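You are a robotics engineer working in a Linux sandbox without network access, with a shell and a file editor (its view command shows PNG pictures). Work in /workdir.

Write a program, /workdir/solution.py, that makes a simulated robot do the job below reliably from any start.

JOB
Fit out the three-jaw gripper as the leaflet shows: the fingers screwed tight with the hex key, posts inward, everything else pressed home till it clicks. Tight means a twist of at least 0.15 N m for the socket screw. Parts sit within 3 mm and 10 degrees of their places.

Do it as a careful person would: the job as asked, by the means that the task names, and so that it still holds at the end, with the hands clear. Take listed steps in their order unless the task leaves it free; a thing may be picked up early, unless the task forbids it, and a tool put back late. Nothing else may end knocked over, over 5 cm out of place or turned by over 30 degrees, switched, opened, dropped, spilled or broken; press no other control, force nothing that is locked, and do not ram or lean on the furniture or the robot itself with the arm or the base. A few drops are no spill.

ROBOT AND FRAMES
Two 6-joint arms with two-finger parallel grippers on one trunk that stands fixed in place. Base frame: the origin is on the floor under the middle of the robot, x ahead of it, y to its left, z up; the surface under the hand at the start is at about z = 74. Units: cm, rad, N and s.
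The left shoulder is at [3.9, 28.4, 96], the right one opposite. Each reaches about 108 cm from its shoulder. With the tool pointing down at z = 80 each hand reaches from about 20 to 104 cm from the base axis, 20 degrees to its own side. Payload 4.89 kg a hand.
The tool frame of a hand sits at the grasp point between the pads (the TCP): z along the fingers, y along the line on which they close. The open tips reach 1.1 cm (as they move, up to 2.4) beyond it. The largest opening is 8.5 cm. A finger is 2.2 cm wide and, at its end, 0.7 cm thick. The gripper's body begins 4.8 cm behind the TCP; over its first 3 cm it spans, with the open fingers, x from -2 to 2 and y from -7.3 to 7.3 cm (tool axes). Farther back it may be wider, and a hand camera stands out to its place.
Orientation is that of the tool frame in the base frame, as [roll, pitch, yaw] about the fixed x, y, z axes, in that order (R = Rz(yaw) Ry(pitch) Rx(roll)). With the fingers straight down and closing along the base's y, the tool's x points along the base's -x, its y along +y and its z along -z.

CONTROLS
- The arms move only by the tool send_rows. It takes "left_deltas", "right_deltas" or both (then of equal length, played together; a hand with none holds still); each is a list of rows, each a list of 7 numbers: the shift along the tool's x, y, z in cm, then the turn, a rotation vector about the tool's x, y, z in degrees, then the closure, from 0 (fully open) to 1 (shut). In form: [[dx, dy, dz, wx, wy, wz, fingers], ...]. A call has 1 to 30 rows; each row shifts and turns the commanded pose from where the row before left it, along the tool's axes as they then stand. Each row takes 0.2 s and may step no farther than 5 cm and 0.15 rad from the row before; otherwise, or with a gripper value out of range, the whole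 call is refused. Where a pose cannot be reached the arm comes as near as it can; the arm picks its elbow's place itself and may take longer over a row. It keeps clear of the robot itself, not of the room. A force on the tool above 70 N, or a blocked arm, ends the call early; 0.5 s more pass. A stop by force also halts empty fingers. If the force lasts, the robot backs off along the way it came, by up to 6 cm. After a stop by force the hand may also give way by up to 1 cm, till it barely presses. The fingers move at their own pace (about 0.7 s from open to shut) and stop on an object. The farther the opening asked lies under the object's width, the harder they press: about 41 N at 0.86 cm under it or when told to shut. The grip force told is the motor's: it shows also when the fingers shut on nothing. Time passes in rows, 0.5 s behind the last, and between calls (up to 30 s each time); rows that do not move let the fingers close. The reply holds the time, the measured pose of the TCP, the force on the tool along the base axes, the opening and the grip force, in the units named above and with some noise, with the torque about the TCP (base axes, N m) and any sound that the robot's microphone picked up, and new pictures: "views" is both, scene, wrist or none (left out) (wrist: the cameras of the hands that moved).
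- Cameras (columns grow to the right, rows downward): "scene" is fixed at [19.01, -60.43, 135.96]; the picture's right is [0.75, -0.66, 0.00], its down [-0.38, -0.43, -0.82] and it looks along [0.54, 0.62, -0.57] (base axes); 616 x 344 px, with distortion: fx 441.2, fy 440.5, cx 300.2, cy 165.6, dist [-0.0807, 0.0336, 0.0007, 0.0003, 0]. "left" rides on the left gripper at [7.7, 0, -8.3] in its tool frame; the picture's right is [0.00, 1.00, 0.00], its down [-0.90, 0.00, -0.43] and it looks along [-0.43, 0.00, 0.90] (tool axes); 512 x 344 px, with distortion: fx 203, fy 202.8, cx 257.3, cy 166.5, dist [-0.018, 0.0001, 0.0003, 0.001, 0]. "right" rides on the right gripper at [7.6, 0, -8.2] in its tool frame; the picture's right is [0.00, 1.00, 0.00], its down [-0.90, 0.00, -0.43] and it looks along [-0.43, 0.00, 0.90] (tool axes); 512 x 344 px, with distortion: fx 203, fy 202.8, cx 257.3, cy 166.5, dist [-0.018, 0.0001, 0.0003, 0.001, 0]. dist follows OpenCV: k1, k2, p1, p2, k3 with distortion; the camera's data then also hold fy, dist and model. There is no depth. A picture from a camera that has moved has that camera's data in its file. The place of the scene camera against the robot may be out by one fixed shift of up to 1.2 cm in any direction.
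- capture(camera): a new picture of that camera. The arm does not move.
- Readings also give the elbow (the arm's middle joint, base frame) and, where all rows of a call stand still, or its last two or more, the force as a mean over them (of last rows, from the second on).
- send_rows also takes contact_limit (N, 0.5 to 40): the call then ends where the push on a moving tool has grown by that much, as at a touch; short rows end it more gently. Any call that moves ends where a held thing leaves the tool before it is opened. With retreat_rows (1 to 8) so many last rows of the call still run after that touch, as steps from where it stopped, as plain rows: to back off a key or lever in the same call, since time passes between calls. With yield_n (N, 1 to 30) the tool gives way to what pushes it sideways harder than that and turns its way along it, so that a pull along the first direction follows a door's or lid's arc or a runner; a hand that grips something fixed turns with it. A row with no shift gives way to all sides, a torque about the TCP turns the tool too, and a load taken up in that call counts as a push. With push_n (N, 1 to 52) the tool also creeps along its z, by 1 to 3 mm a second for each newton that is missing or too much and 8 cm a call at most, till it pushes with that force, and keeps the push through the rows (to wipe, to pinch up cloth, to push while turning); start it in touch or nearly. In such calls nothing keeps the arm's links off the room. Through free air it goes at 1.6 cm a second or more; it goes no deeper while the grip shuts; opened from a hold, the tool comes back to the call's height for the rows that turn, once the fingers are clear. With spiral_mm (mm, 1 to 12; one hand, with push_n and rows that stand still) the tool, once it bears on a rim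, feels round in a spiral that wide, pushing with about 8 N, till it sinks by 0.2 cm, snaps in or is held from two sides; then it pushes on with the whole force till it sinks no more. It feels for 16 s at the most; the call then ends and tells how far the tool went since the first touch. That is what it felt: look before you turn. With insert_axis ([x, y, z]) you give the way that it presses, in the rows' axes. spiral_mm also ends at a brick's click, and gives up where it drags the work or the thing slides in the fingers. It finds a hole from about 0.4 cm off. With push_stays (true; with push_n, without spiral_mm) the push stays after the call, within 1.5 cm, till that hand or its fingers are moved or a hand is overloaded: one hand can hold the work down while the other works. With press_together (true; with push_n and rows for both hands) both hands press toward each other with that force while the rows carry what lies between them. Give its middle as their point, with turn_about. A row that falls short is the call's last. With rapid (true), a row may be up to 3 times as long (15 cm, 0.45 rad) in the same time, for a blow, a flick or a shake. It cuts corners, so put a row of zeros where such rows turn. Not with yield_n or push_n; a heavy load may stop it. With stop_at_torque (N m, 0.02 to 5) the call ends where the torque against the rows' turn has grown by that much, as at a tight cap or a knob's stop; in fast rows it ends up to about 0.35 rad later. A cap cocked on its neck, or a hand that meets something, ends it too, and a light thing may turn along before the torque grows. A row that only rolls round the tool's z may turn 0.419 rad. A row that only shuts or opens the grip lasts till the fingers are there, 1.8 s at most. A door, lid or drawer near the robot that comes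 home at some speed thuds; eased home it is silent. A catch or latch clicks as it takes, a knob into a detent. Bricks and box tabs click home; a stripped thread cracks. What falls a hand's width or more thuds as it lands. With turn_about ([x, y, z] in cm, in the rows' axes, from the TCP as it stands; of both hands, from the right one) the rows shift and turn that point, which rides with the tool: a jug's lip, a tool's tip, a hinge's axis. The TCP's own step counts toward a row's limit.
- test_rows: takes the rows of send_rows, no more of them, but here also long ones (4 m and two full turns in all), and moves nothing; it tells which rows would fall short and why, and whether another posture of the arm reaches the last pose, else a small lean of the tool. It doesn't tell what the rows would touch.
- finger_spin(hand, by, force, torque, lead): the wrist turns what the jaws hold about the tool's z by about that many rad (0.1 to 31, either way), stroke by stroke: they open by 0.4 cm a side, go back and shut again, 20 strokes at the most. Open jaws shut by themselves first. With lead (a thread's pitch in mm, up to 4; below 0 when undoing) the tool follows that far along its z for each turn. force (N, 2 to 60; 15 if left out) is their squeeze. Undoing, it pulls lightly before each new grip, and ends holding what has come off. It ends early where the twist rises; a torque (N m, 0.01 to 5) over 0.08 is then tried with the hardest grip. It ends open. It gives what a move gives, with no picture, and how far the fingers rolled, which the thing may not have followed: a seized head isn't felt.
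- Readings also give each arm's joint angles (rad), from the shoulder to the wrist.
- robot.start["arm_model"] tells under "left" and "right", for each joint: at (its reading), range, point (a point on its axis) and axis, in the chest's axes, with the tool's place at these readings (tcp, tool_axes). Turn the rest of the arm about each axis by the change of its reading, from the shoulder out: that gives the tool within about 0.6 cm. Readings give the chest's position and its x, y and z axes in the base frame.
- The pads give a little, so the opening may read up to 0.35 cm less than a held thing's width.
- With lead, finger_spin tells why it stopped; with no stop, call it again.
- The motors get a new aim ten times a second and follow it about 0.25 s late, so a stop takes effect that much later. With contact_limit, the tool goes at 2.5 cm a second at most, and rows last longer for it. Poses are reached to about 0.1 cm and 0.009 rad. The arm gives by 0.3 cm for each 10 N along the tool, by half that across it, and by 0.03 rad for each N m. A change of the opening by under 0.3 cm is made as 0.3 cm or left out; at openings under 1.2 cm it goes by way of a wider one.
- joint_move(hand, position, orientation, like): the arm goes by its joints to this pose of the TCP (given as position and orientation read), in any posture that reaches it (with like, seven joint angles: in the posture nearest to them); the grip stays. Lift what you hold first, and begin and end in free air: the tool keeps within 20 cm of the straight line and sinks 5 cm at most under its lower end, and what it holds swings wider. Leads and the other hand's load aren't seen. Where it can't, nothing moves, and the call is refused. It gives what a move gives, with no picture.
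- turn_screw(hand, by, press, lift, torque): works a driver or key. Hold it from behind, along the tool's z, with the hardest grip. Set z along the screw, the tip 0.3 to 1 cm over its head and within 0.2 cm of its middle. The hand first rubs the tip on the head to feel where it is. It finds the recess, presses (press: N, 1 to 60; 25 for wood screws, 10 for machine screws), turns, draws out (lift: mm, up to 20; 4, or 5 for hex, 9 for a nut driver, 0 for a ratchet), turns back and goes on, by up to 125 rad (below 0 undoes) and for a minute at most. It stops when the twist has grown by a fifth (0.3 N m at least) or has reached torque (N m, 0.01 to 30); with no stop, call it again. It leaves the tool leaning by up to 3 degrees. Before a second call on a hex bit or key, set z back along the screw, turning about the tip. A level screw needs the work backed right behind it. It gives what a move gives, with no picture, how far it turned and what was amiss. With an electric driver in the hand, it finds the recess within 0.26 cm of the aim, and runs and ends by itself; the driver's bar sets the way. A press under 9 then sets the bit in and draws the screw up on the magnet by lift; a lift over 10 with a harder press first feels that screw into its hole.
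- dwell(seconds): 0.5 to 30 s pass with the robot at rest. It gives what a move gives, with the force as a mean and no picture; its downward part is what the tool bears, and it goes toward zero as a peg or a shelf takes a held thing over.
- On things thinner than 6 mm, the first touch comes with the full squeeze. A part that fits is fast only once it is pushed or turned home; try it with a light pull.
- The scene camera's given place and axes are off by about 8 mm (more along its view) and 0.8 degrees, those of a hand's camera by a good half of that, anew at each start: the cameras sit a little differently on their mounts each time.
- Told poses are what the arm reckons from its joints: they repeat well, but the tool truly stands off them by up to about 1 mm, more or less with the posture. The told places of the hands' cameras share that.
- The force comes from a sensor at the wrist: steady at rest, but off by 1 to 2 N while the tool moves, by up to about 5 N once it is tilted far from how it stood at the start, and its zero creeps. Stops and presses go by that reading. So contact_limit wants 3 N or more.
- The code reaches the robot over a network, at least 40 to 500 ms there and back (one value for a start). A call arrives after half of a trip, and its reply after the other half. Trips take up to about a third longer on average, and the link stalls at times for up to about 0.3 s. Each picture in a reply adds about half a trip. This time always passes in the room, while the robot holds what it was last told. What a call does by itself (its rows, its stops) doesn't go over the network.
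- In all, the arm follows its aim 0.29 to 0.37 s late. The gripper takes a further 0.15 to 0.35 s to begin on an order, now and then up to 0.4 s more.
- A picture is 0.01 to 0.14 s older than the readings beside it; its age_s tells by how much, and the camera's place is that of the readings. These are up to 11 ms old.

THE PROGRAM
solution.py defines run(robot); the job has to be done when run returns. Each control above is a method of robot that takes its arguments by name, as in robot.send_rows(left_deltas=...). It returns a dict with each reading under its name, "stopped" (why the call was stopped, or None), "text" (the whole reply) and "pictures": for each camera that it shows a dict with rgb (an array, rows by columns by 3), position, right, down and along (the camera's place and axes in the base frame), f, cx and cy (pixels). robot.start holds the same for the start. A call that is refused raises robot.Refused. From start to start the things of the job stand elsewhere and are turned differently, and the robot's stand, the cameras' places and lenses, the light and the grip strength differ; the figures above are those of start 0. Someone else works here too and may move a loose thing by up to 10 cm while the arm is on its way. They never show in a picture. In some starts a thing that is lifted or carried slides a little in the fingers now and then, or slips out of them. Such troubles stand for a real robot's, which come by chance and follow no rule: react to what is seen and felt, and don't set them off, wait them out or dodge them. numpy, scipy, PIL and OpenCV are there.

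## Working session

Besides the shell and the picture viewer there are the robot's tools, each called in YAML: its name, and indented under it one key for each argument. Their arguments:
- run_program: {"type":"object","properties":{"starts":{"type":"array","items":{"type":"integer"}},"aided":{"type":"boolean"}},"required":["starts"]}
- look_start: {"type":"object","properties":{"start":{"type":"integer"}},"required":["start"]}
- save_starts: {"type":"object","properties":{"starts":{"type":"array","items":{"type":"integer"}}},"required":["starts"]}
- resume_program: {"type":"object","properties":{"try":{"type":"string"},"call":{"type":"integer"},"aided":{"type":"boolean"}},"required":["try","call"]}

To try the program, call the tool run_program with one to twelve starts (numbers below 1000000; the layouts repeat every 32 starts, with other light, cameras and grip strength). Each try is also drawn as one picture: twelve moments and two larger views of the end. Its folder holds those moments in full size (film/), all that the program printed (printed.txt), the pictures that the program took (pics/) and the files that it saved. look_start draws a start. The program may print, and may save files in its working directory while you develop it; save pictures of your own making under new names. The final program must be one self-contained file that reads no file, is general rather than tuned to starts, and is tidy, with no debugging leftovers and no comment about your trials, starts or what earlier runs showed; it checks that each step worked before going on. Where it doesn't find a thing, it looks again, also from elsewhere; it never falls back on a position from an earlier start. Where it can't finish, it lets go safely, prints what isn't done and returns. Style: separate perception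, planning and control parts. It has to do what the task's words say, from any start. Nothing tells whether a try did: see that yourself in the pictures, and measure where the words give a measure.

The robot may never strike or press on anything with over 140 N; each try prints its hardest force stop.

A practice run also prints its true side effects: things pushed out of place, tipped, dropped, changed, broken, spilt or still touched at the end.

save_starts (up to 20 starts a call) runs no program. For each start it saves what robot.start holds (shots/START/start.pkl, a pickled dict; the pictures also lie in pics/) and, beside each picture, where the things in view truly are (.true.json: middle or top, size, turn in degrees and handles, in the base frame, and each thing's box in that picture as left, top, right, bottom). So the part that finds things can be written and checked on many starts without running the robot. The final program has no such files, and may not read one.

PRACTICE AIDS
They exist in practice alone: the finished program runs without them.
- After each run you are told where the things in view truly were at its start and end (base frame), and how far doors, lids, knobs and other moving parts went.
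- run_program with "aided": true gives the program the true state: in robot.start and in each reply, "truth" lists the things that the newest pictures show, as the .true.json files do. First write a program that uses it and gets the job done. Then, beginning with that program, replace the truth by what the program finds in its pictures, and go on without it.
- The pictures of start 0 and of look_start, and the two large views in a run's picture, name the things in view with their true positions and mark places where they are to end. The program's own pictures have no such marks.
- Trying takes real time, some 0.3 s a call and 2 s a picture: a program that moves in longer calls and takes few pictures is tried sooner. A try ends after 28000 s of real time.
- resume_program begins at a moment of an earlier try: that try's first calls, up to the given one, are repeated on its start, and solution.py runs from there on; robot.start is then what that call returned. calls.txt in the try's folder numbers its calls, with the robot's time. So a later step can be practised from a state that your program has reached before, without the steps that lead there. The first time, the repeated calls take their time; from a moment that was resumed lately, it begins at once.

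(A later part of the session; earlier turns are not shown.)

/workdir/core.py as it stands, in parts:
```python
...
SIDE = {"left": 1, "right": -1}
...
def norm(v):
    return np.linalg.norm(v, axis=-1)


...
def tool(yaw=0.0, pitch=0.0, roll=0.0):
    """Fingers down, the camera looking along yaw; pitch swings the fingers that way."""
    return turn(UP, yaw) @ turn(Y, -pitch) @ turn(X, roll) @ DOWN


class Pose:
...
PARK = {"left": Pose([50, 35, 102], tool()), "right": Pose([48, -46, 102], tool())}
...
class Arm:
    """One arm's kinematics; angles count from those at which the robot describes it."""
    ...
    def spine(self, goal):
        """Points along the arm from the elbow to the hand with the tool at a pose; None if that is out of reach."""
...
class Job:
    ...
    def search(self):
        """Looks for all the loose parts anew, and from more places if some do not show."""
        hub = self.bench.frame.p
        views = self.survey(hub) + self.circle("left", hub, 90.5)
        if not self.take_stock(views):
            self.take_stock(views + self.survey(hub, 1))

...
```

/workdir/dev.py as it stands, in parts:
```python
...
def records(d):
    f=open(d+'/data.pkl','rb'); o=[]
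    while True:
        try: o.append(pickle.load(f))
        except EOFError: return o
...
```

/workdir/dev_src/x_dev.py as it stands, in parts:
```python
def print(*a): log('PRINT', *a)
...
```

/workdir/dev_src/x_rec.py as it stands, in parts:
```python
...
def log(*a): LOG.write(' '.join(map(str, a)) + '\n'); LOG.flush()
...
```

```bash
cd /workdir; sed -n 301,600p src/e_job.py; tail -25 runs/028_start39/log.txt | cut -c1-250
```

```text
            raise Failed(f"the {kind.name} did not go in")
        hands.set_gap(hand, gap)
        del self.held[hand]
        hands.back_off(hand, 4)
        return home

    def press_home(self, hand, kind, place, R):
        """Presses on a part's top with the shut fingers; tells how far it then stands proud."""
        hands = self.hands
        top = self.bench.fixtures[hand] @ place @ vec(POST * (kind is FINGER), 0, kind.half_length + tip_reach(0))
        pose = Pose(top, R)
        hands.go({hand: [pose.at_height(max(hands.aim[hand].p[2], top[2] + 2)), pose.shifted(2 * UP)]})
        hands.set_gap(hand, 0)
        hands.touch(hand, pose.shifted(-0.7 * UP))
        for force in (6,) if kind in (FINGER, SCREW) else (20, 34, 44):
            clicks = hands.clicks
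            if hands.pose(hand).p[2] > top[2] - 0.45:
                hands.push(hand, force)
            if hands.clicks > clicks:
                break
        proud = hands.pose(hand).p[2] - top[2]
        hands.back_off(hand, 4)
        return proud

    def pull_out(self, hand, kind, held, home):
        """Tries a part with a light pull; tells whether it came out, in which case the hand holds it."""
        hands, width = self.hands, 2 * kind.radius(kind.half_length - 0.2)
        hands.set_gap(hand, width + 1.2)
        hands.go({hand: [home.shifted(2.5 * UP)]})
        hands.touch(hand, home)
        if hands.set_gap(hand, 0) < 0.4:
            raise Failed(f"the {kind.name} is not in its place")
        if hands.touch(hand, hands.aim[hand].shifted(2 * UP), 10, 0.15) and hands.holds(hand):
            hands.set_gap(hand, width + 1.2)
            hands.back_off(hand, 4)
            return False
        self.held[hand] = kind, held
        hands.back_off(hand, 3)
        self.check_hold(hand)
        return True

    def mount(self, kind, place):
        """Mounts one part. A pin clicks one way round only, so one that stays loose is turned over."""
        for _ in range(4):
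            hand = self.fetch(kind, place)
            held, clicks = self.held[hand][1], self.hands.clicks
            home = self.insert(hand, place)
            proud = self.press_home(hand, kind, place, home.R)
            if proud < -0.45:
                raise Failed(f"the {kind.name} is not in its place")
            seated = abs(proud) < 0.3 if kind in (FINGER, SCREW) else self.hands.clicks > clicks
            if kind is PIN and proud < 0.25:
                held = held @ Pose(R=turn(X, 180))
            if seated or not self.pull_out(hand, kind, held, home.shifted(max(proud, 0) * UP)):
                self.bench.mounted.append(Part(kind, self.bench.frame @ place))
                return
            self.lay_down(hand)
        raise Failed(f"the {kind.name} does not go home")

    # ---- Screwing

    def key_hand(self):
        """The hand that holds the key, if any; a key that lies about is picked up."""
        if self.bench.loose(LOOSE_KEY):
            self.gauge_key(self.fetch(LOOSE_KEY))
        return first(self.held)

    def take_key(self, place):
        """Gets the key, well held, into a hand that can turn this screw; tells which hand."""
        hand = self.key_hand()
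        if hand and self.planner.turns_screw(hand, place) and (self.held[hand][1] @ KEY_TIP)[2] < KEY_REACH:
            return hand
        self.put_key_back()
        grip = self.grasp(self.bench.key, lambda key: self.planner.key_grip(key, place))
        if grip is None:
            raise Failed("the key cannot be taken")
        self.gauge_key(grip.hand)
        return grip.hand

    def gauge_key(self, hand):
        """Finds where the held key's tip is: its reach by touching the table, the rest by sight."""
        hands, held = self.hands, self.held[hand][1]
        tip = held @ KEY_TIP
        pose = self.planner.gauge_pose(hand, tip[2])
        view = self.look_from(hand, pose.shifted(3 * UP))
        if not hands.touch(hand, pose.shifted(-4 * UP), 4, 0.17):
            raise Failed("the key does not reach the table")
        tip[2] = hands.pose(hand).p[2] - TABLE + 0.05
        seen = find_key_tip(view, tip[2])
        self.held[hand] = LOOSE_KEY, held.shifted((tip if seen is None else seen) - held @ KEY_TIP)
        hands.back_off(hand, 3)

    def draw_tight(self, hand, tip, zero):
        """Turns on in small steps until the screw holds the twist, then eases off; tells whether it did."""
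        hands = self.hands
        for _ in range(10):
            hands.roll(hand, 3, tip, pace=1.5)
            if hands.twist(hand) - zero > TIGHT:
                hands.roll(hand, -6, tip, pace=2)
                return True
        return False

    def drive(self, hand, place):
        """Turns a screw in strokes, lifting the key and going back by whole flats, until it is tight.

        It breaks off where the key stops biting or slides far out of the fingers. Tells whether the screw
        got tight, and how far the key seems to have slid."""
        hands, tip = self.hands, self.held[hand][1] @ KEY_TIP
        head = self.bench.fixtures[hand] @ place @ (UP * SCREW.half_length)
        farthest, end = free_yaw(hand, head) + vec(166, -142)
        home = -RECESS - SCREW_TRAVEL
        yaw, due, slid, idle = farthest, -RECESS, 0.0, 0

        def over(lift):
            return Pose(head + lift * UP, tool(yaw)) @ Pose(-tip)

        def height():
            return (hands.pose(hand) @ tip - head)[2]

        self.carry(hand, over(1.5))
        zero = hands.twist(hand)
        for stroke in range(16):
            hands.touch(hand, over(home - 0.5), 4, 0.17)
            before = height()
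            if stroke == idle == 1:
                hands.push(hand, 7, spiral_mm=3)
                head[:2] = (hands.pose(hand) @ tip)[:2]
            if height() < home - 0.2:
                break
            stopped = hands.roll(hand, yaw - end, tip, push_n=4, stop_at_torque=0.1)
            self.check_hold(hand)
            if stopped and self.draw_tight(hand, tip, zero):
                return height() > home - 0.2, height() - home
            idle = 0 if before - height() > 0.6 * STROKE else idle + 1
            due = max(home, min(height(), due - (0 if idle else STROKE)))
            slid = height() - due
            if idle == 2 or not idle and tip[2] + slid > KEY_REACH:
                break
            lift = height() + 1.4
            hands.back_off(hand, 1.5)
            lean, yaw = lean_and_yaw(hand, hands.aim[hand])
            yaw = farthest - (farthest - yaw - 5) % 60
            hands.go({hand: [Pose(hands.aim[hand].p, turn(lean) @ tool(yaw)), over(lift)]})
            self.check_hold(hand)
        return False, slid

    def tighten(self, place):
        """Drives a screw home, gauging the key anew whenever it may have shifted in the fingers."""
        for _ in range(8):
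            hand = self.take_key(place)
            tight, slid = self.drive(hand, place)
            self.hands.back_off(hand, 3)
            self.held[hand] = LOOSE_KEY, self.held[hand][1].shifted(max(slid, 0) * UP)
            if slid > 0.15 or not tight:
                self.gauge_key(hand)
            if tight:
                return
        raise Failed("the screw does not get tight")

    def is_home(self, place):
        """Feels with the fingertips whether a screw's head is down on its finger."""
        for hand in sorted(SIDE, key=self.is_parked):
            if pose := self.planner.mount_pose(hand, SCREW, held_by_head(SCREW), place, 2.5):
                self.make_way(hand)
                self.hands.go({hand: self.hands.way_to(hand, pose.at_height(TRAVEL))})
                return self.press_home(hand, SCREW, place.shifted(-SCREW_TRAVEL * UP), pose.R) < 0.2
        raise Failed("the screw is out of reach")

    def check_screw(self, place):
        for _ in range(3):
            self.put_key_back()
            if self.is_home(place):
                return
            self.tighten(place)
        raise Failed("the screw does not go home")

    def stand_key(self, hand):
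        """Stands the held key in its holder, which is looked for first."""
        hands, bench, held = self.hands, self.bench, self.held[hand][1]
        home = self.planner.holder_pose(hand, held)
        if home is None:
            raise Failed("the key's holder is out of reach")
        before = bench.key.pose.p.copy()
        self.find_holder([Look(self.look_from(hand, home @ Pose([-7, 0, -6.5])), bench)])
        home = home.shifted(bench.key.pose.p - before)

        def is_in():
            return hands.pose(hand).p[2] - home.p[2] < 2.2

        self.carry(hand, home.shifted(5.5 * UP))
        hands.touch(hand, home.shifted(-0.2 * UP), 7, 0.25)
        if not is_in():
            hands.push(hand, 8, spiral_mm=6)
        self.check_hold(hand)
        if not is_in():
            raise Failed("the key did not go into its holder")
        hands.set_gap(hand, 3.5)
        del self.held[hand]
        bench.parts.append(bench.key)
        hands.back_off(hand, 8)
        self.sight(bench.key, hand, hands.aim[hand])

    def put_key_back(self):
        if hand := self.key_hand():
            self.stand_key(hand)
        if not self.bench.loose(KEY):
            raise Failed("the key is not to be seen")

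    # ---- The whole

    def clear_round_fixture(self):
        """Moves the parts away that would be out of reach once the earlier ones are mounted."""
        bench = self.bench
        for _ in range(10):
            near = [part for part in bench.parts if clearance(TOWER, bench.frame.local(part.pose.p)) < 5]
            part = first(part for part in near if part.kind in PLACES and not self.planner.stays_in_reach(part))
            if part is None:
                return
            self.relocate(part)

    def park(self):
        for hand in SIDE:
            self.make_way(hand)

    def recover(self):
        """Draws the hands back and puts down what they hold."""
        hands = self.hands
        for hand in SIDE:
            if not self.is_parked(hand):
                hands.back_off(hand, 3)
        for hand, (kind, held) in list(self.held.items()):
            if not hands.holds(hand):
                del self.held[hand]
            elif kind is LOOSE_KEY and held.R[2, 2] < -0.9:
                self.gauge_key(hand)
                self.stand_key(hand)
            else:
                self.lay_down(hand)

    def attempt(self, step, *arguments, tries=12):
        """Does a step; after a failure it tidies up, looks everything over and tries again."""
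        for _ in range(tries):
            try:
                if self.upset:
                    self.recover()
                    if self.planner:
                        self.bench.disturbed = True
                        self.search()
                    self.upset = False
                step(*arguments)
                return True
            except self.troubles as trouble:
                print(f"Trouble: {trouble}")
                self.upset = True
        return False

    def let_go(self):
        """Leaves the work with empty hands; what cannot be put away is set down where it is."""
        hands = self.hands
        with suppress(*self.troubles):
            self.recover()
        with suppress(*self.troubles):
            for hand in list(self.held):
                hands.touch(hand, hands.aim[hand].at_height(TABLE), 4, 0.4)
                hands.set_gap(hand, min(hands.gap(hand) + 1.5, FULL_GAP))
                hands.back_off(hand, 8)
            self.park()

    def steps(self):
        """What there is to do, in the leaflet's order; each as its name, a method and its arguments."""
        def mounting(*kinds):
            return [(f"mount {kind.name} {i + 1}", self.mount, kind, place)
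                    for kind in kinds for i, place in enumerate(PLACES[kind])]

        def each_screw(verb, method):
            return [(f"{verb} screw {i + 1}", method, place) for i, place in enumerate(PLACES[SCREW])]

        return [*mounting(BLUE, RED, PUSHER, PIN, FINGER, SCREW), *each_screw("tighten", self.tighten),
                ("put the key back", self.put_key_back), *each_screw("check", self.check_screw),
                *mounting(PAD), ("draw the hands back", self.park)]

    def work(self):
        """Does the job as far as it can; gives the names of the steps that are left."""
        left = self.steps()
        if self.attempt(self.get_bearings, tries=3):
            self.attempt(self.clear_round_fixture, tries=3)
            while left and self.attempt(*left[0][1:]):
                left.pop(0)
        if left:
            self.let_go()
        return [name for name, *_ in left]


def run(robot):
    left = Job(robot).work()
    print("Not done: " + ", ".join(left) if left else "The gripper is fitted out.")
#47  t=175.7 {} | r[20] [33.5, 32.26, 92.38] lean[-0.1, 0.0] yaw149.3 F[0.9, -0.2, -1.3] Tz-0.01 g2.86/0.1 
PRINT an arm does not get where it should
===== recover
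#48  t=176.7 {} | r[2] [33.5, 32.26, 92.38] lean[-0.1, 0.0] yaw149.3 F[0.4, 0.0, -0.9] Tz-0.01 g2.86/0.1 
#49  t=178.4 {'views': 'wrist'} | l[23] [50.06, 35.0, 102.01] lean[-0.1, -0.1] yaw0.1 F[0.1, -0.4, -0.4] Tz0.0 g8.53/0.1 | r[23] [33.5, 32.26, 92.38] lean[-0.1, 0.0] yaw149.3 F[1.0, -0.2, -0.9] Tz-0.02 g8.53/0.0 PIC22 
#50  t=179.6 {'views': 'wrist'} | l[22] [50.06, 35.0, 102.01] lean[-0.1, -0.1] yaw0.1 F[-0.1, -0.4, -0.2] Tz-0.01 g8.53/0.1 | r[22] [33.5, 32.26, 92.38] lean[-0.1, 0.0] yaw149.3 F[1.0, 0.0, -0.6] Tz-0.02 g8.53/0.0 PIC23 
#51  t=180.8 {'views': 'wrist'} | l[22] [50.06, 35.0, 102.01] lean[-0.1, -0.1] yaw0.1 F[0.2, -0.3, -0.1] Tz0.0 g8.53/0.0 | r[22] [33.5, 32.26, 92.38] lean[-0.1, 0.0] yaw149.3 F[0.8, -0.3, -1.0] Tz-0.02 g8.53/0.1 PIC24 
#52  t=182.0 {'views': 'wrist'} | l[23] [50.06, 35.0, 102.01] lean[-0.1, -0.1] yaw0.1 F[0.2, -0.6, -0.6] Tz-0.01 g8.53/0.0 | r[23] [33.5, 32.26, 92.38] lean[-0.1, 0.0] yaw149.3 F[1.0, 0.0, -1.1] Tz-0.02 g8.53/0.1 PIC25 
#53  t=183.2 {} | r[20] [33.5, 32.26, 92.38] lean[-0.1, 0.0] yaw149.3 F[0.6, 0.0, -1.2] Tz-0.01 g8.53/0.0 
#54  t=184.3 {} | r[20] [33.5, 32.26, 92.38] lean[-0.1, 0.0] yaw149.3 F[1.0, -0.1, -0.9] Tz-0.01 g8.53/0.0 
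#55  t=185.3 {} | r[20] [33.5, 32.26, 92.38] lean[-0.1, 0.0] yaw149.3 F[0.9, -0.2, -0.8] Tz-0.02 g8.53/0.0 
Traceback (most recent call last):
  File "solution.py", line 2222, in run
    job.survey(hub); job.circle('left', hub, 90.5); job.survey(hub, 1); job.circle('right', hub, 88.5)
                     ~~~~~~~~~~^^^^^^^^^^^^^^^^^^^
  File "solution.py", line 1554, in circle
    self.make_way(hand)
    ~~~~~~~~~~~~~^^^^^^
  File "solution.py", line 1639, in make_way
    self.hands.go({other: self.hands.way_to(other, PARK[other])})
    ~~~~~~~~~~~~~^^^^^^^^^^^^^^^^^^^^^^^^^^^^^^^^^^^^^^^^^^^^^^^^
  File "solution.py", line 1467, in go
    raise Failed("an arm does not get where it should")
<run_path>.Failed: an arm does not get where it should
```

```bash
cd /workdir; grep -n "" runs/028_start39/log.txt | sed -n 25,70p | cut -c1-330; cat dev_src/x_top.py; cat runs/028_start39/calls.txt | sed -n 38,50p | cut -c1-300
```

```text
25:#22  t=109.1 {'contact_limit': 4} | l[15] [42.37, 9.2, 77.68] lean[-17.0, -17.1] yaw135.3 F[-0.2, -0.8, -0.1] Tz0.05 g0.0/29.3 
26:#23  t=112.8 {'contact_limit': 6} | l[14] [45.28, 11.95, 77.55] lean[-17.0, -17.1] yaw135.3 F[-0.8, -1.9, 0.5] Tz0.05 g0.0/29.4 
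27:#24  t=114.8 {} | l[6] [43.0, 14.31, 84.8] lean[-17.0, -17.1] yaw135.3 F[0.2, -1.1, -0.9] Tz0.02 g0.0/29.6 
28:#25  t=116.2 {'views': 'wrist'} | l[3] [42.15, 15.16, 87.54] lean[-17.1, -17.2] yaw135.3 F[0.2, -0.8, 0.0] Tz0.03 g8.53/0.0 PIC17 
29:NUDGE pin from [-2.2  8.6  1.1] head 75 course 45 lean 24 to [-1.6  9.6  0.5] moved 1.3 dir 61 90
30:#26  t=123.6 {} | l[30] [48.46, 28.89, 93.99] lean[-3.5, -3.2] yaw-80.6 F[0.5, 0.0, -0.6] Tz0.01 g0.0/29.5 
31:#27  t=126.7 {} | l[11] [49.98, 32.34, 81.48] lean[0.1, -0.0] yaw-134.8 F[0.4, 0.1, 0.3] Tz0.0 g0.0/29.7 
32:#28  t=130.5 {'contact_limit': 4} | l[15] [50.02, 32.33, 76.52] lean[0.1, -0.0] yaw-134.8 F[-0.1, 0.0, 0.1] Tz0.0 g0.0/29.0 
33:#29  t=133.0 {'contact_limit': 6} | l[14] [48.62, 33.75, 76.75] lean[0.1, -0.0] yaw-134.8 F[0.6, -0.4, 2.1] Tz-0.02 g0.0/30.1 
34:      >> stopped in row 9 (left hand): the force on the tool changed by as much as was asked; the commanded pose now lies on the row's line, as far along as the tool got
35:#30  t=135.1 {} | l[6] [48.52, 33.73, 84.51] lean[0.1, -0.0] yaw-134.8 F[0.1, 0.0, -0.4] Tz-0.01 g0.0/29.5 
36:#31  t=136.5 {'views': 'wrist'} | l[3] [48.58, 33.74, 87.53] lean[0.1, 0.1] yaw-134.8 F[-0.1, -0.3, -0.1] Tz-0.02 g8.53/0.1 PIC18 
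37:NUDGE pin from [ 0.9 32.1  0.5] head 46 course 135 lean 0 to [ 0.4 32.6  0.5] moved 0.7 dir 134 90
38:#32  t=142.2 {} | l[20] [50.06, 35.0, 102.02] lean[-0.1, -0.1] yaw0.1 F[0.0, -0.5, -0.4] Tz-0.01 g8.53/0.1 
39:#33  t=148.6 {} | r[23] [31.55, 29.23, 81.4] lean[-0.1, -0.1] yaw149.8 F[0.4, -0.3, -0.5] Tz0.01 g0.0/27.4 
40:#34  t=152.2 {'contact_limit': 4} | r[14] [31.4, 29.29, 76.53] lean[-0.1, -0.1] yaw149.8 F[0.3, -0.2, -0.9] Tz0.01 g0.0/26.7 
41:#35  t=155.9 {'contact_limit': 6} | r[14] [33.38, 32.68, 76.55] lean[-0.1, -0.1] yaw149.8 F[1.2, -1.2, -1.4] Tz-0.01 g0.0/27.6 
42:#36  t=157.9 {} | r[6] [33.42, 32.69, 84.58] lean[0.0, -0.1] yaw149.8 F[0.8, -0.6, -1.0] Tz-0.02 g0.0/27.6 
43:#37  t=159.3 {'views': 'wrist'} | r[3] [33.42, 32.66, 87.51] lean[0.0, -0.1] yaw149.8 F[1.3, -0.8, -1.8] Tz-0.03 g8.53/0.0 PIC19 
44:NUDGE red coupling from [-14.2  30.3   0.9] head 115 course 60 lean 0 to [-12.9  32.6   0.8] moved 2.7 dir 61 90
45:#38  t=161.6 {'views': 'wrist'} | r[26] [33.43, 32.68, 92.35] lean[-0.1, 0.0] yaw149.8 F[0.4, -0.4, -1.2] Tz-0.01 g2.04/0.0 PIC20 
46:TRUE sight same=False q=0.13 (90, 0) head=-81 pin [-12.7  32.4   0.5] err [-13.05  -0.19  -0.  ] yaw 135.0 tilt 90
47:#39  t=166.0 {} | r[20] [33.43, 32.68, 92.35] lean[-0.1, 0.0] yaw149.8 F[0.5, -0.2, -1.1] Tz-0.02 g2.04/0.1 
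48:#40  t=167.0 {} | r[20] [33.5, 32.25, 92.37] lean[-0.1, 0.0] yaw149.3 F[0.7, -0.3, -0.9] Tz-0.01 g2.04/0.1 
49:#41  t=168.1 {} | r[20] [33.5, 32.26, 92.39] lean[-0.1, 0.0] yaw149.3 F[0.8, -0.1, -1.0] Tz-0.02 g2.04/0.2 
50:PRINT an arm does not get where it should
51:===== recover
52:#42  t=169.1 {} | r[2] [33.5, 32.26, 92.39] lean[-0.1, 0.0] yaw149.3 F[1.1, 0.0, -1.0] Tz-0.01 g2.04/0.0 
53:#43  t=171.0 {'views': 'wrist'} | r[28] [33.5, 32.26, 92.38] lean[-0.1, 0.0] yaw149.3 F[1.0, -0.3, -0.8] Tz-0.02 g2.86/0.0 PIC21 
54:PRINT the screw is not where it was seen
55:===== recover
56:#44  t=172.4 {} | r[2] [33.5, 32.26, 92.38] lean[-0.1, 0.0] yaw149.3 F[1.0, -0.1, -0.9] Tz-0.01 g2.86/0.0 
57:#45  t=173.6 {} | r[20] [33.5, 32.26, 92.38] lean[-0.1, 0.0] yaw149.3 F[0.8, -0.3, -0.6] Tz-0.01 g2.86/0.1 
58:#46  t=174.6 {} | r[20] [33.5, 32.26, 92.38] lean[-0.1, 0.0] yaw149.3 F[0.8, -0.1, -0.6] Tz-0.01 g2.86/0.1 
59:#47  t=175.7 {} | r[20] [33.5, 32.26, 92.38] lean[-0.1, 0.0] yaw149.3 F[0.9, -0.2, -1.3] Tz-0.01 g2.86/0.1 
60:PRINT an arm does not get where it should
61:===== recover
62:#48  t=176.7 {} | r[2] [33.5, 32.26, 92.38] lean[-0.1, 0.0] yaw149.3 F[0.4, 0.0, -0.9] Tz-0.01 g2.86/0.1 
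63:#49  t=178.4 {'views': 'wrist'} | l[23] [50.06, 35.0, 102.01] lean[-0.1, -0.1] yaw0.1 F[0.1, -0.4, -0.4] Tz0.0 g8.53/0.1 | r[23] [33.5, 32.26, 92.38] lean[-0.1, 0.0] yaw149.3 F[1.0, -0.2, -0.9] Tz-0.02 g8.53/0.0 PIC22 
64:#50  t=179.6 {'views': 'wrist'} | l[22] [50.06, 35.0, 102.01] lean[-0.1, -0.1] yaw0.1 F[-0.1, -0.4, -0.2] Tz-0.01 g8.53/0.1 | r[22] [33.5, 32.26, 92.38] lean[-0.1, 0.0] yaw149.3 F[1.0, 0.0, -0.6] Tz-0.02 g8.53/0.0 PIC23 
65:#51  t=180.8 {'views': 'wrist'} | l[22] [50.06, 35.0, 102.01] lean[-0.1, -0.1] yaw0.1 F[0.2, -0.3, -0.1] Tz0.0 g8.53/0.0 | r[22] [33.5, 32.26, 92.38] lean[-0.1, 0.0] yaw149.3 F[0.8, -0.3, -1.0] Tz-0.02 g8.53/0.1 PIC24 
66:#52  t=182.0 {'views': 'wrist'} | l[23] [50.06, 35.0, 102.01] lean[-0.1, -0.1] yaw0.1 F[0.2, -0.6, -0.6] Tz-0.01 g8.53/0.0 | r[23] [33.5, 32.26, 92.38] lean[-0.1, 0.0] yaw149.3 F[1.0, 0.0, -1.1] Tz-0.02 g8.53/0.1 PIC25 
67:#53  t=183.2 {} | r[20] [33.5, 32.26, 92.38] lean[-0.1, 0.0] yaw149.3 F[0.6, 0.0, -1.2] Tz-0.01 g8.53/0.0 
68:#54  t=184.3 {} | r[20] [33.5, 32.26, 92.38] lean[-0.1, 0.0] yaw149.3 F[1.0, -0.1, -0.9] Tz-0.01 g8.53/0.0 
69:#55  t=185.3 {} | r[20] [33.5, 32.26, 92.38] lean[-0.1, 0.0] yaw149.3 F[0.9, -0.2, -0.8] Tz-0.02 g8.53/0.0 
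70:Traceback (most recent call last):
def run(robot):
    robot = Recorder(robot); job = Dev(robot); H = job.hands
    rng = np.random.default_rng(int(abs(robot.start['left_position'][0]) * 100))
    try:
        job.get_bearings(); B, P = job.bench, job.planner
        near = sorted([p for p in B.parts if p.kind is not KEY], key=lambda p: clearance(FIXTURE[1:], B.frame.local(p.pose.p)) - 2 * (p.kind in (PIN, SCREW)))[:3]
        for part in near:
            try:
                n = P.find_nudge(part)
                if n is None: log('NUDGE none', part.kind.name, B.frame.local(part.pose.p).round(1)); continue
                job.nudge(part); hand = n[0]; robot.tag = 'nudged'; H.opening[hand] = FULL_GAP
                H.look({hand: [H.aim[hand].ahead(-3)]}); t = job.true(part.kind, part.pose.p + 2 * unit(n[2].p - n[1].p))
                c = vec(*t['centre']) if t else vec(0, 0, 0)
                log('NUDGE', part.kind.name, 'from', B.frame.local(part.pose.p).round(1), 'head', round(heading(part.axis)), 'course', round(heading(n[2].p - n[1].p)), 'lean', round(float(tilt_of(-n[1].R[:, 2]))), 'to', B.frame.local(c).round(1), 'moved', round(float(norm(c - part.pose.p)), 1), 'dir', round(heading(c - part.pose.p)), t and t['tilt'])
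                B.parts.remove(part); B.parts.append(Part(part.kind, Pose(c), 0.05))
            except job.troubles as e:
                log('PRINT', e); job.recover()
        kinds = [PIN, SCREW, [FINGER, PAD, PUSHER, FINGER, BLUE][rng.integers(5)]]; rng.shuffle(kinds)
        for kind, angle in zip(kinds, (60, 180, 300)):
            try:
                part = first(p for p in B.loose(kind) if p.quality > 0.1)
                grip = part and job.grasp(part, P.any_grip)
                if not grip: continue
                hand = grip.hand; held = job.held[hand][1]
                spot = B.frame @ (towards(angle + rng.uniform(-15, 15)) * rng.uniform(3, 4.2) + 6 * UP)
                turned = Pose(R=tool(free_yaw(hand, spot) + rng.uniform(-80, 80)))
                pose = turned.shifted(spot - turned @ held.p + UP * (rng.uniform(2.2, 3.5) + 1.5 * (kind is FINGER)))
                H.go({hand: H.way_to(hand, pose.at_height(TRAVEL))}); H.touch(hand, pose, 4, 0.5)
                H.set_gap(hand, H.gap(hand) + 1.0); del job.held[hand]; H.back_off(hand, 6)
                log('DROP', kind.name, B.frame.local(spot).round(1))
            except job.troubles as e:
                log('PRINT', e); job.held.clear(); job.recover()
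        robot.tag = 'search'; hub = B.frame.p
        job.survey(hub); job.circle('left', hub, 90.5); job.survey(hub, 1); job.circle('right', hub, 88.5)
        log('TOP', [(t['name'], B.frame.local(vec(*t['centre'])).round(1).tolist(), t['tilt']) for t in robot.truth if t['centre'][2] > 77.5 and 'key' not in t['name']])
    except Exception:
        log(traceback.format_exc())
38 161.6 s send_rows
39 166.0 s send_rows
40 167.0 s send_rows
41 168.1 s send_rows
42 169.1 s send_rows
43 171.0 s send_rows
44 172.4 s send_rows
45 173.6 s send_rows
46 174.6 s send_rows
47 175.7 s send_rows
48 176.7 s send_rows
49 178.4 s send_rows
50 179.6 s send_rows
```

```bash
cd /workdir; cat dev_src/x_rec.py | head -120; cat dev.py; cat build.py
```

```text
import pickle, time, traceback
LOG = open('log.txt', 'w')
def log(*a): LOG.write(' '.join(map(str, a)) + '\n'); LOG.flush()
class Recorder:
    def __init__(s, robot):
        s.r = robot; s.start = robot.start; s.Refused = robot.Refused; s.n = 0; s.tag = ''; s.file = open('data.pkl', 'wb'); s.npic = 0
        s.keep(robot.start); s.truth = robot.start.get('truth')
    def keep(s, r):
        if r.get('pictures'):
            pickle.dump((s.tag, s.n, r), s.file); s.file.flush(); s.npic += 1
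            s.truth = r.get('truth')
    def __getattr__(s, name):
        def call(**kw):
            r = getattr(s.r, name)(**kw); s.n += 1
            hs = [h for h in SIDE if h + '_deltas' in kw or kw.get('hand') == h]
            opt = {k: v for k, v in kw.items() if not k.endswith('_deltas') and v != 'none'}
            t = f"#{s.n} {name if name != 'send_rows' else ''} t={r.get('clock')} {opt}"
            for h in hs:
                if h + '_position' in r:
                    R = Rotation.from_euler('xyz', r[h + '_orientation']).as_matrix(); le, ya = lean_and_yaw(h, Pose(r[h + '_position'], R))
                    t += f" | {h[0]}[{len(kw.get(h + '_deltas', []))}] {r[h + '_position']} lean{np.round(le[:2], 1).tolist()} yaw{ya:.1f} F{r[h + '_wrist_force']} Tz{r[h + '_torque'][2]} g{r[h + '_finger_gap']}/{r[h + '_gripper_force']}"
            extra = [l[:230] for l in r.get('text', '').split('\n') if not l.startswith(('stops so far', 'clock', 'left', 'right', 'chest', 'picture')) and l.strip()]
            if r.get('pictures'): t += f' PIC{s.npic}'
            log(t, ('\n      >> ' + ' / '.join(extra)) if extra else '')
            s.keep(r)
            return r
        return call
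NAME = {'key': KEY, 'blue': BLUE, 'red': RED, 'pusher': PUSHER, 'pad': PAD, 'finger': FINGER, 'pin': PIN, 'screw': SCREW}
def kind_of(t):
    w = t['name'].split(); return NAME.get(w[-1]) or (NAME.get(w[0]) if w[-1] == 'coupling' else None)
from core import *
import pickle,glob,os,time,sys
def records(d):
    f=open(d+'/data.pkl','rb'); o=[]
    while True:
        try: o.append(pickle.load(f))
        except EOFError: return o
def load(d,mount=None):
    mount=mount or {h:Pose(CAMERA_MOUNT.p,CAMERA_MOUNT.R) for h in SIDE}; V=[]
    for i,(tag,n,r) in enumerate(records(d)):
        for h in SIDE:
            if h in r['pictures'] and h+'_position' in r:
                P=Pose(r[h+'_position'],Rotation.from_euler('xyz',r[h+'_orientation']).as_matrix())
                v=View(r['pictures'][h],h,P,mount[h],float(np.clip(r[h+'_finger_gap'],0,8.5))); v.tag=tag; v.i=i; v.n=n; v.truth=r.get('truth'); v.told=r['pictures'][h]['position']
                o=OTHER[h]; v.other=Pose(r[o+'_position'],Rotation.from_euler('xyz',r[o+'_orientation']).as_matrix()); v.ogap=r[o+'_finger_gap']; V.append(v)
    return V,mount
def calibrated(d,again=False):
    V,mount=load(d); c=d+'/cal.pkl'
    if again or not os.path.exists(c):
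        fx,sc=find_fixture([v for v in V if v.i==0]); F={}; OK={}
        for h in SIDE:
            F[h],OK[h]=calibrate([v for v in V if v.hand==h and (v.tag=='calib' or v.tag=='survey' and v.i in (3,4))],fx)
        pickle.dump(({h:(F[h].p,F[h].R,mount[h].p,mount[h].R,OK[h]) for h in SIDE}),open(c,'wb'))
    C=pickle.load(open(c,'rb'))
    for h in SIDE: mount[h].p,mount[h].R=C[h][2:4]
    return V,{h:Pose(*C[h][:2]) for h in SIDE},mount,{h:C[h][4] for h in SIDE}
def truths(V):
    T=[]
    for v in V:
        for t in v.truth or []:
            if not any(u['name']==t['name'] and norm(vec(*u['centre'])-t['centre'])<0.5 for u in T): T.append(t)
    return T
DIRS=sorted(glob.glob('runs/01[56]_*'),key=lambda d:int(d.split('start')[1]))
def tile(ims,cols,out):
    H=max(i.shape[0] for i in ims);W=max(i.shape[1] for i in ims)
    ims=[cv2.copyMakeBorder(i,0,H-i.shape[0],0,W-i.shape[1],0) for i in ims]
    while len(ims)%cols: ims.append(np.zeros_like(ims[0]))
    cv2.imwrite(out,np.vstack([np.hstack(ims[i:i+cols]) for i in range(0,len(ims),cols)])[...,::-1])
def patch(v,P,r=30,s=3,text='',lines=(),img=None,gain=1):
    u=v.project(vec(*P)); im=np.clip((v.rgb if img is None else img)*gain,0,255).astype('u1')
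    M=np.array([[-s,0,s*(u[0]+r)],[0,-s,s*(u[1]+r)]]); o=cv2.warpAffine(im,M,(int(2*r*s),int(2*r*s)),flags=cv2.INTER_CUBIC)
    for sol,col in lines:
        for so in sol:
            q=v.project(so.corners())@M[:,:2].T+M[:,2]
            cv2.polylines(o,[cv2.convexHull(np.round(q*16).astype('i4'))],True,col,1,cv2.LINE_AA,4)
    cv2.putText(o,text,(2,11),0,0.4,(0,255,255),1); return o
def loaded(d):
    V,mount=load(d); C=pickle.load(open(d+'/cal.pkl','rb'))
    for h in SIDE: mount[h].p,mount[h].R=C[h][2:4]
    F={h:Pose(*C[h][:2]) for h in SIDE}
    return V,Bench(F,[v for v in V if 1<=v.i<=4])
NAME={'key':KEY,'blue':BLUE,'red':RED,'pusher':PUSHER,'pad':PAD,'finger':FINGER,'pin':PIN,'screw':SCREW}
def kind_of(t):
    w=t['name'].split(); return NAME.get(w[-1]) or (NAME.get(w[0]) if w[-1]=='coupling' else None)
import sys,glob
# build.py [extra files] -> solution.py ; always also writes core.py (without extras)
core=''.join(open(f).read() for f in sorted(glob.glob('/workdir/src/[a-z]_*.py')))
open('/workdir/core.py','w').write(core)
if len(sys.argv)>1:
    open('/workdir/solution.py','w').write(core+''.join('\n\n'+open(f).read() for f in sys.argv[1:] if f!='final'))
```

```bash
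cd /workdir; export OMP_NUM_THREADS=1 OPENBLAS_NUM_THREADS=1; cat dev_src/x_dev.py dev_src/x_all.py; cat t_plan.py; cat > t_st.py <<'E'
from dev import *
r=records('runs/028_start39')[0][2]
chest=Pose(r["chest position"],np.array(r["chest axes"]).T)
arms={h:Arm(r['arm_model'][h],chest) for h in SIDE}
L=np.vstack([arms['left'].spine(PARK['left']),PARK['left'].p]); print(L[::6].round(1),L[-2:].round(1))
for z in (76.5,84.6,87.5,92.35,94):
    s=arms['right'].spine(Pose([33.43,32.68,z],tool(149.8))); d=norm(s[:,None]-L); i,j=np.unravel_index(d.argmin(),d.shape)
    print(z,d.min().round(1),i,j,s[i].round(1),L[j].round(1))
print(s[::6].round(1), s[-1])
E
python3 t_st.py; grep -h "does not get where" runs/02[0-7]_start*/log.txt | wc -l;  grep -l "does not get where" runs/02[0-7]_start*/log.txt
```

```text
def print(*a): log('PRINT', *a)
class Dev(Job):
    def true(s, kind, p):
        c = [t for t in s.robot.truth or [] if kind_of(t) is (KEY if kind is LOOSE_KEY else kind)]
        return min(c, key=lambda t: norm(vec(*t['centre']) - p)) if c else None
    def tell(s, tag, kind, p):
        t = s.true(kind, p)
        log('TRUE', tag, kind.name, np.round(s.bench.frame.local(p), 1), *(('err', np.round(p - t['centre'], 2), 'yaw', t['yaw'], 'tilt', t['tilt']) if t else ('unseen',)))
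    def sight(s, part, hand, pose):
        s.robot.tag = 'sight ' + part.kind.name
        same = super().sight(part, hand, pose); s.tell(f'sight same={same} q={part.quality:.2f} {part.posture} head={heading(part.axis):.0f}', part.kind, part.pose.p); return same
    def peek(s, hand, tag):
        s.robot.tag = tag; s.hands.reply = dict(s.hands.reply); s.robot.capture(camera=hand)
    def hand_over(s, giver):
        h = super().hand_over(giver); kind, held = s.held[h]; s.peek(h, 'in hand ' + kind.name); P = s.hands.pose(h); t = s.true(kind, P.p)
        log('HELD', kind.name, t and (np.round(P.local(vec(*t['centre'])) - held.p, 2), t['tilt'])); return h
    def press_home(s, hand, kind, place, R):
        proud = super().press_home(hand, kind, place, R); s.peek(hand, 'mounted ' + kind.name); s.tell(f'pressed proud={proud:.2f}', kind, (s.bench.frame @ place).p); return proud
    def mount(s, kind, place):
        log('=====', kind.name); super().mount(kind, place)
    def take_stock(s, views):
        ok = super().take_stock(views); log('STOCK', ok, ' '.join(f"{p.kind.name[:3]}{p.quality * 100:.0f}{'' if p.usable else p.posture}" for p in s.bench.parts)); return ok
    def search(s):
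        s.robot.tag = 'search'; super().search()
    def get_bearings(s):
        s.robot.tag = 'bearings'; super().get_bearings()
        log('FRAME', {h: f.p.round(2) for h, f in s.bench.fixtures.items()})
        pickle.dump({h: (f.p, f.R, s.hands.mount[h].p, s.hands.mount[h].R, 1) for h, f in s.bench.fixtures.items()}, open('cal.pkl', 'wb'))
    def gauge_key(s, hand):
        s.robot.tag = 'gauge'; super().gauge_key(hand); log('TIP', (s.held[hand][1] @ KEY_TIP).round(2).tolist())
    def drive(s, hand, place):
        r = super().drive(hand, place); log('DRIVE', r[0], round(r[1], 2)); return r
    def tighten(s, place):
        log('===== tighten'); super().tighten(place); s.peek(first(s.held), 'tight'); s.tell('tight', SCREW, (s.bench.frame @ place).p)
    def stand_key(s, hand):
        log('===== key back'); s.robot.tag = 'holder'; super().stand_key(hand)
    def lay_down(s, hand):
        kind, held = s.held[hand]; log('LAY', kind.name, 'off', round(float(lean_to_lay(kind, held.R)[1]))); super().lay_down(hand)
    def close_on(s, grip):
        log('GRIP', grip.hand, grip.part.kind.name, grip.part.posture, 'ready', grip.ready, 'held', grip.held.p.round(2), 'w', round(grip.width, 2), round(grip.opening, 2)); super().close_on(grip)
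    def recover(s):
        log('===== recover'); super().recover()
def run(robot):
    robot = Recorder(robot); job = Dev(robot); t0 = time.time()
    try: left = job.work(); log('LEFT', left); __builtins__['print']('left', len(left)) if isinstance(__builtins__, dict) else None
    except Exception: log(traceback.format_exc())
    finally: log('real', time.time() - t0, 'cpu', time.process_time())
from dev import *
from multiprocessing import Pool
ALL=pickle.load(open('allp.pkl','rb')); HUB=pickle.load(open('hubs.pkl','rb'))
LEAF=pickle.load(open('leaf.pkl','rb'))
DET=pickle.load(open('det.pkl','rb'))
def scene(n):
    B=Bench.__new__(Bench); h=HUB[n]; h=vec(47.5+5*round((h[0]-47.5)/5),2+5*round((h[1]-2)/5),74)
    B.frame=Pose(h); B.fixtures={k:B.frame for k in SIDE}; B.front,B.back,B.left,B.right=-26.5,25,59.5,-60.5; B.mounted=[]; B.parts=[]; B.disturbed=False
    slab = box(0, 33, -21.5, 21.5, -0.8, 0.3).placed(Pose(R=turn(Y, -55)))
    B.leaflet=placed([slab, box(-0.2, 20, -22, 22, 0, 0.6)], B.frame@Pose([15,0,0]))
    if n in LEAF: B.leaflet=[Solid(Pose(p,R),h) for p,R,h in LEAF[n]]
    for name,L in ALL.items():
        k=kind_of({'name':name})
        for t in L if k else []:
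            if t[0]!=n: continue
            if k.lies:
                p=resting(k,LYING,B,t[1],t[2],t[4]+180)
                if abs(p.p[2]-t[3])>0.15 or abs(t[5]-90)>15: p=Pose(t[1:4],turn(UP,t[4]+180)@turn(Y,t[5]))
            else: p=Pose(t[1:4],turn(UP,t[4]))
            B.parts.append(Part(k,p,0.5,k.postures[0]))
    if not B.loose(KEY):
        sol=[q for p in B.parts for q in p.solids]
        c=[B.frame@vec(x,y,1) for x in range(-18,6,2) for y in range(-38,-24,2)]
        c=max(c,key=lambda p:clearance(sol,p)); B.parts.append(Part(KEY,Pose(c+4.5*UP,turn(UP,n*40)),0.5))
    B.key=B.loose(KEY)[0]
    return B,Planner(B,pickle.load(open(f'shots/{n}/start.pkl','rb')))
def ways(P,hand,a,b,gap,kind,held):
    w=P.low_way(hand,a,b,load_points(gap,kind,held)); bad=sum(P.arms[hand].spine(q) is None for q in w)
    return [(q@held).p[2]-TABLE for q in w],bad
def one(n):
    B,P=scene(n); t0=time.time(); out=[]; H=[]; M=[]
    for p in list(B.parts):
        if clearance(TOWER,B.frame.local(p.pose.p))<5:
            if P.stays_in_reach(p): continue
            g=P.any_grip(p); d=f'{p.kind.name[:3]}@{B.frame.local(p.pose.p).round(1)[:2]}'
            B.parts.remove(p)
            if g is None: out.append('EARLY '+d+f' yaw{heading(p.axis):.0f} NO GRIP'); continue
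            q=P.lay_down_pose(g.hand,p.kind,g.held,g.opening); l=q@g.held; B.parts.append(Part(p.kind,resting(p.kind,p.posture,B,*l.p[:2],heading(l.R[:,2*p.kind.lies])),.5,p.posture))
            out.append('early '+d+f' lean{np.degrees(np.arccos(-g.pose.R[2,2])):.0f} w{g.width:.1f}+{g.opening-g.width:.1f}')
    for kind,places in PLACES.items():
        for place in places:
            c=[p for p in B.parts if p.kind is kind]
            if not c: out.append(kind.name+' missing'); B.mounted.append(Part(kind,B.frame@place)); continue
            p=c[0]; t1=time.time()
            g=next(filter(None,(P.ready_grip(h,p,place) for h in P.hands_for(p))),None)
            d=f'{kind.name[:3]}@{B.frame.local(p.pose.p).round().astype(int)[:2]}'
            if g is None:
                g=P.any_grip(p); B.parts.remove(p)
                if g is None: out.append(d+' NO GRIP')
                else:
                    q=P.lay_down_pose(g.hand,kind,g.held,g.opening)
                    out.append(d+f' reloc {g.hand[0]} lean{np.degrees(np.arccos(-g.pose.R[2,2])):.0f} w{g.width:.1f}+{g.opening-g.width:.1f}')
            else:
                B.parts.remove(p); hand,held=g.hand,g.held; at=P.lift_off(g,load_points(g.width,kind,held))
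                if kind.lies:
                    try: a,b=P.meeting(hand,kind,held)
                    except Failed: out.append('NO MEETING'); continue
                    h,bad=ways(P,hand,at,a,g.width,kind,held); H+=h; M.append(B.frame.local((a@held).p).round().astype(int).tolist())
                    if bad: out.append(d+f' BADWAY{bad}')
                    hand,held,at=OTHER[hand],held_by_head(kind),b
                home=P.mount_pose(hand,kind,held,place,g.width+1.2)
                if home is None: out.append(d+' NO MOUNT')
                else:
                    h,bad=ways(P,hand,at,home.shifted(2.3*UP),g.width,kind,held); H+=h
                    if bad: out.append(d+f' BADWAY2 {bad}')
            B.mounted.append(Part(kind,B.frame@place))
    return f"{n} {B.frame.p[:2].round()} {time.time()-t0:.0f}s h{np.percentile(H,[25,50,75,98]).round()} meet {M[0]} {M[-1]} "+' | '.join(out)
if __name__=='__main__':
    with Pool(2) as p:
        for o in p.imap(one,map(int,sys.argv[1:])): print(o)
[[  1.3  40.6 138.2]
 [ 38.2  46.1 126.2]
 [ 40.1  33.5 126.2]
 [ 50.   35.  102. ]] [[ 50.   35.  116.2]
 [ 50.   35.  102. ]]
76.5 20.2 17 18 [33.4 32.7 90.7] [ 50.  35. 102.]
84.6 17.0 17 18 [33.4 32.7 98.8] [ 50.  35. 102.]
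87.5 16.7 17 18 [ 33.4  32.7 101.7] [ 50.  35. 102.]
92.35 17.1 9 11 [ 32.9  21.5 116.5] [ 40.1  33.5 126.2]
94 16.2 9 11 [ 32.9  21.5 118.2] [ 40.1  33.5 126.2]
[[ 20.3 -15.6 126.1]
 [ 39.5  17.7 118.2]
 [ 28.4  24.  118.2]] [ 33.42947598  32.67384565 108.19945569]
0
```

```bash
cd /workdir; ls runs | sed 's/_start.*//' | uniq -c | tr '\n' ' '; echo; for d in runs/02[0-7]_start*; do n=$(grep -c "PRINT Trouble\|PRINT" $d/log.txt); l=$(grep "^LEFT" $d/log.txt | cut -c1-60); [ -n "$l" ] && echo "$(basename $d) $n $l"; done | awk '{printf "%s; ", $0}' | cut -c1-3500; echo; grep -h "PRINT" runs/02[4-7]_start*/log.txt | sed 's/(stopped in row [0-9]* ([a-z]* hand)//; s/PRINT //; s/Trouble: //' | cut -c1-70 | sort | uniq -c | sort -rn | head -30
```

```text
      1 002       1 004       1 005       1 006       1 007       1 008       1 009       1 010       1 011       1 012       1 013       1 014       3 015      12 016       1 017       4 018       1 019       1 020       1 021       1 022      12 023       8 024      12 025      12 026      12 027      12 028 
023_start0 7 LEFT ['mount pusher 1', 'mount pin 1', 'mount pin 2', 'mount; 023_start12 0 LEFT []; 023_start16 9 LEFT ['tighten screw 2', 'tighten screw 3', 'put the key bac; 023_start18 0 LEFT []; 023_start19 0 LEFT []; 023_start2 1 LEFT []; 023_start20 1 LEFT []; 023_start4 0 LEFT []; 023_start6 6 LEFT ['mount red coupling 1', 'mount pusher 1', 'mount pin 1; 023_start7 8 LEFT []; 023_start8 3 LEFT []; 023_start9 9 LEFT ['mount pusher 1', 'mount pin 1', 'mount pin 2', 'mount; 025_start0 3 LEFT []; 025_start11 3 LEFT []; 025_start16 12 LEFT ['put the key back', 'mount pad 1', 'mount pad 2', 'mou; 025_start21 5 LEFT []; 025_start27 13 LEFT ['mount pin 3', 'mount finger 1', 'mount finger 2', 'mo; 025_start28 1 LEFT [];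 025_start29 7 LEFT []; 025_start30 4 LEFT []; 025_start6 0 LEFT []; 025_start7 1 LEFT []; 025_start8 14 LEFT ['mount screw 3', 'tighten screw 1', 'tighten screw 2',; 025_start9 13 LEFT ['mount screw 3', 'tighten screw 1', 'tighten screw 2',; 026_start16 3 LEFT []; 026_start21 13 LEFT ['mount pin 3', 'mount finger 1', 'mount finger 2', 'mo; 026_start27 0 LEFT []; 026_start29 1 LEFT []; 026_start33 0 LEFT []; 026_start34 1 LEFT []; 026_start35 13 LEFT ['mount screw 3', 'tighten screw 1', 'tighten screw 2',; 026_start36 12 LEFT ['mount finger 2', 'mount finger 3', 'mount screw 1', '; 026_start37 3 LEFT []; 026_start52 2 LEFT []; 026_start8 1 LEFT []; 026_start9 3 LEFT []; 027_start21 5 LEFT []; 027_start35 0 LEFT []; 027_start36 3 LEFT []; 027_start38 1 LEFT []; 027_start39 0 LEFT []; 027_start42 3 LEFT []; 027_start43 0 LEFT []; 027_start44 15 LEFT ['mount screw 3', 'tighten screw 1', 'tighten screw 2',; 027_start45 0 LEFT []; 027_start46 0 LEFT []; 027_start47 1 LEFT []; 027_start49 3 LEFT ['mount blue coupling 1', 'mount red coupling 1', 'moun; 

     35 no good grip on a screw was found
     32 a move was stopped : the held thing left the tool; the commanded pose 
     13 there is no room to grip the screw
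     13 there is no room to grip the pin
     12 the pin is not where it was seen
     10 the fingers did not close on the loose key
      7 a move was stopped : the force on the tool passed its limit at 70 N (t
      6 the screw binds before it is home
      6 the fingers did not close on the blue coupling
      5 the fingers did not close on the screw
      5 no good grip on a pad was found
      4 the fingers did not close on the pin
      3 the gripper's body was not made out
      1 the screw slipped from the fingers
      1 the screw is not where it was seen
      1 the screw could not be handed over
      1 the key did not go into its holder
      1 the fingers did not close on the pusher
      1 the fingers did not close on the pad
      1 the finger slid down in the fingers
      1 something is in the way of the finger
      1 a move was stopped : the force on the tool passed its limit at 83 N (t
      1 a move was stopped : the force on the tool passed its limit at 79 N (t
      1 a move was stopped : the force on the tool passed its limit at 78 N (t
      1 a move was stopped : the force on the tool passed its limit at 76 N (t
      1 a move was stopped : the force on the tool passed its limit at 75 N (t
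```

```bash
cd /workdir; cat > t_drop.py <<'E'
import glob,re,sys,numpy as np
for d in sorted(glob.glob('runs/02[3567]_start*')):
    L=open(d+'/log.txt').read().split('\n'); hub=None; kind=''
    for i,l in enumerate(L):
        if l.startswith('FRAME'): hub=np.array([float(x) for x in re.findall(r'array\(\[\s*([-\d.]+)\s*,\s*([-\d.]+)',l)[0]])
        if l.startswith('GRIP'): kind=l.split()[2]
        if '>>' in l and 'held thing left' in l and hub is not None:
            h=re.search(r'\((left|right) hand',l); h=h.group(1)[0] if h else None
            m=re.findall(r'\| (\w)\[\d+\] \[([^\]]+)\]',L[i-1])
            p=[np.array(eval(x[1])) for x in m if h is None or x[0]==h][0]
            r=np.hypot(*(p[:2]-hub)); print(d[5:].replace('_start','/'),kind,(p-[*hub,74]).round(0).astype(int).tolist(),'OVER' if r<7.5 else '',end='; ')
E
python3 t_drop.py
```

```text
023/0  [-15, 14, 11] ; 023/0  [-8, -19, 20] ; 023/0  [-20, 7, 20] ; 023/0  [-6, 16, 10] ; 023/0  [-19, 9, 12] ; 023/16  [2, -13, 11] ; 023/16  [8, 36, 12] ; 023/16  [5, -30, 22] ; 023/6  [12, 5, 6] ; 023/6  [12, 5, 4] ; 023/7  [-10, -1, 20] ; 023/7  [-11, -7, 20] ; 023/7  [13, -15, 11] ; 023/7  [6, -15, 15] ; 023/8  [-4, -7, 20] ; 023/9  [-15, -9, 20] ; 025/0 pin [-16, 11, 5] ; Traceback (most recent call last):
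  File "/workdir/t_drop.py", line 10, in <module>
    p=[np.array(eval(x[1])) for x in m if h is None or x[0]==h][0]
      ~~~~~~~~~~~~~~~~~~~~~~~~~~~~~~~~~~~~~~~~~~~~~~~~~~~~~~~~~^^^
IndexError: list index out of range
```

```bash
cd /workdir; sed -i 's/p=\[np.array(eval(x\[1\])) for x in m if h is None or x\[0\]==h\]\[0\]/p=[np.array(eval(x[1])) for x in m if h is None or x[0]==h]\n            if not p: continue\n            p=p[0]/; s/02\[3567\]/02[567]/' t_drop.py; python3 t_drop.py
```

```text
025/0 pin [-16, 11, 5] ; 025/11 red [-11, 17, 6] ; 025/16 key [7, -28, 15] ; 025/21 pusher [-11, -16, 6] ; 025/21 pin [3, 6, 12] OVER; 025/21 pin [-17, 9, 6] ; 025/29 pad [-16, -12, 6] ; 025/30 key [-17, -4, 13] ; 025/30 pad [-18, -2, 6] ; 025/7 screw [-16, -2, 5] ; 025/8 pin [-19, -9, 5] ; 025/9 screw [-8, 11, 8] ; 026/16 finger [2, -19, 6] ; 026/16 key [4, -8, 17] ; 026/21 pin [-3, -7, 13] ; 026/29 finger [-13, -32, 6] ; 026/37 red [-18, 14, 5] ; 026/37 finger [-13, -24, 6] ; 026/52 screw [-8, -12, 6] ; 026/52 screw [-9, -5, 11] ; 026/8 finger [-3, -6, 13] OVER; 026/9 finger [-1, -26, 6] ; 026/9 screw [9, -22, 6] ; 027/21 pin [-20, 18, 5] ; 027/21 screw [1, -11, 9] ; 027/21 screw [-15, 9, 5] ; 027/21 screw [-18, 10, 5] ; 027/36 pin [-3, 9, 12] ; 027/38 pin [-3, -12, 7] ; 027/42 pin [-16, 20, 6] ; 027/47 pin [-19, -5, 6] ; 
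```

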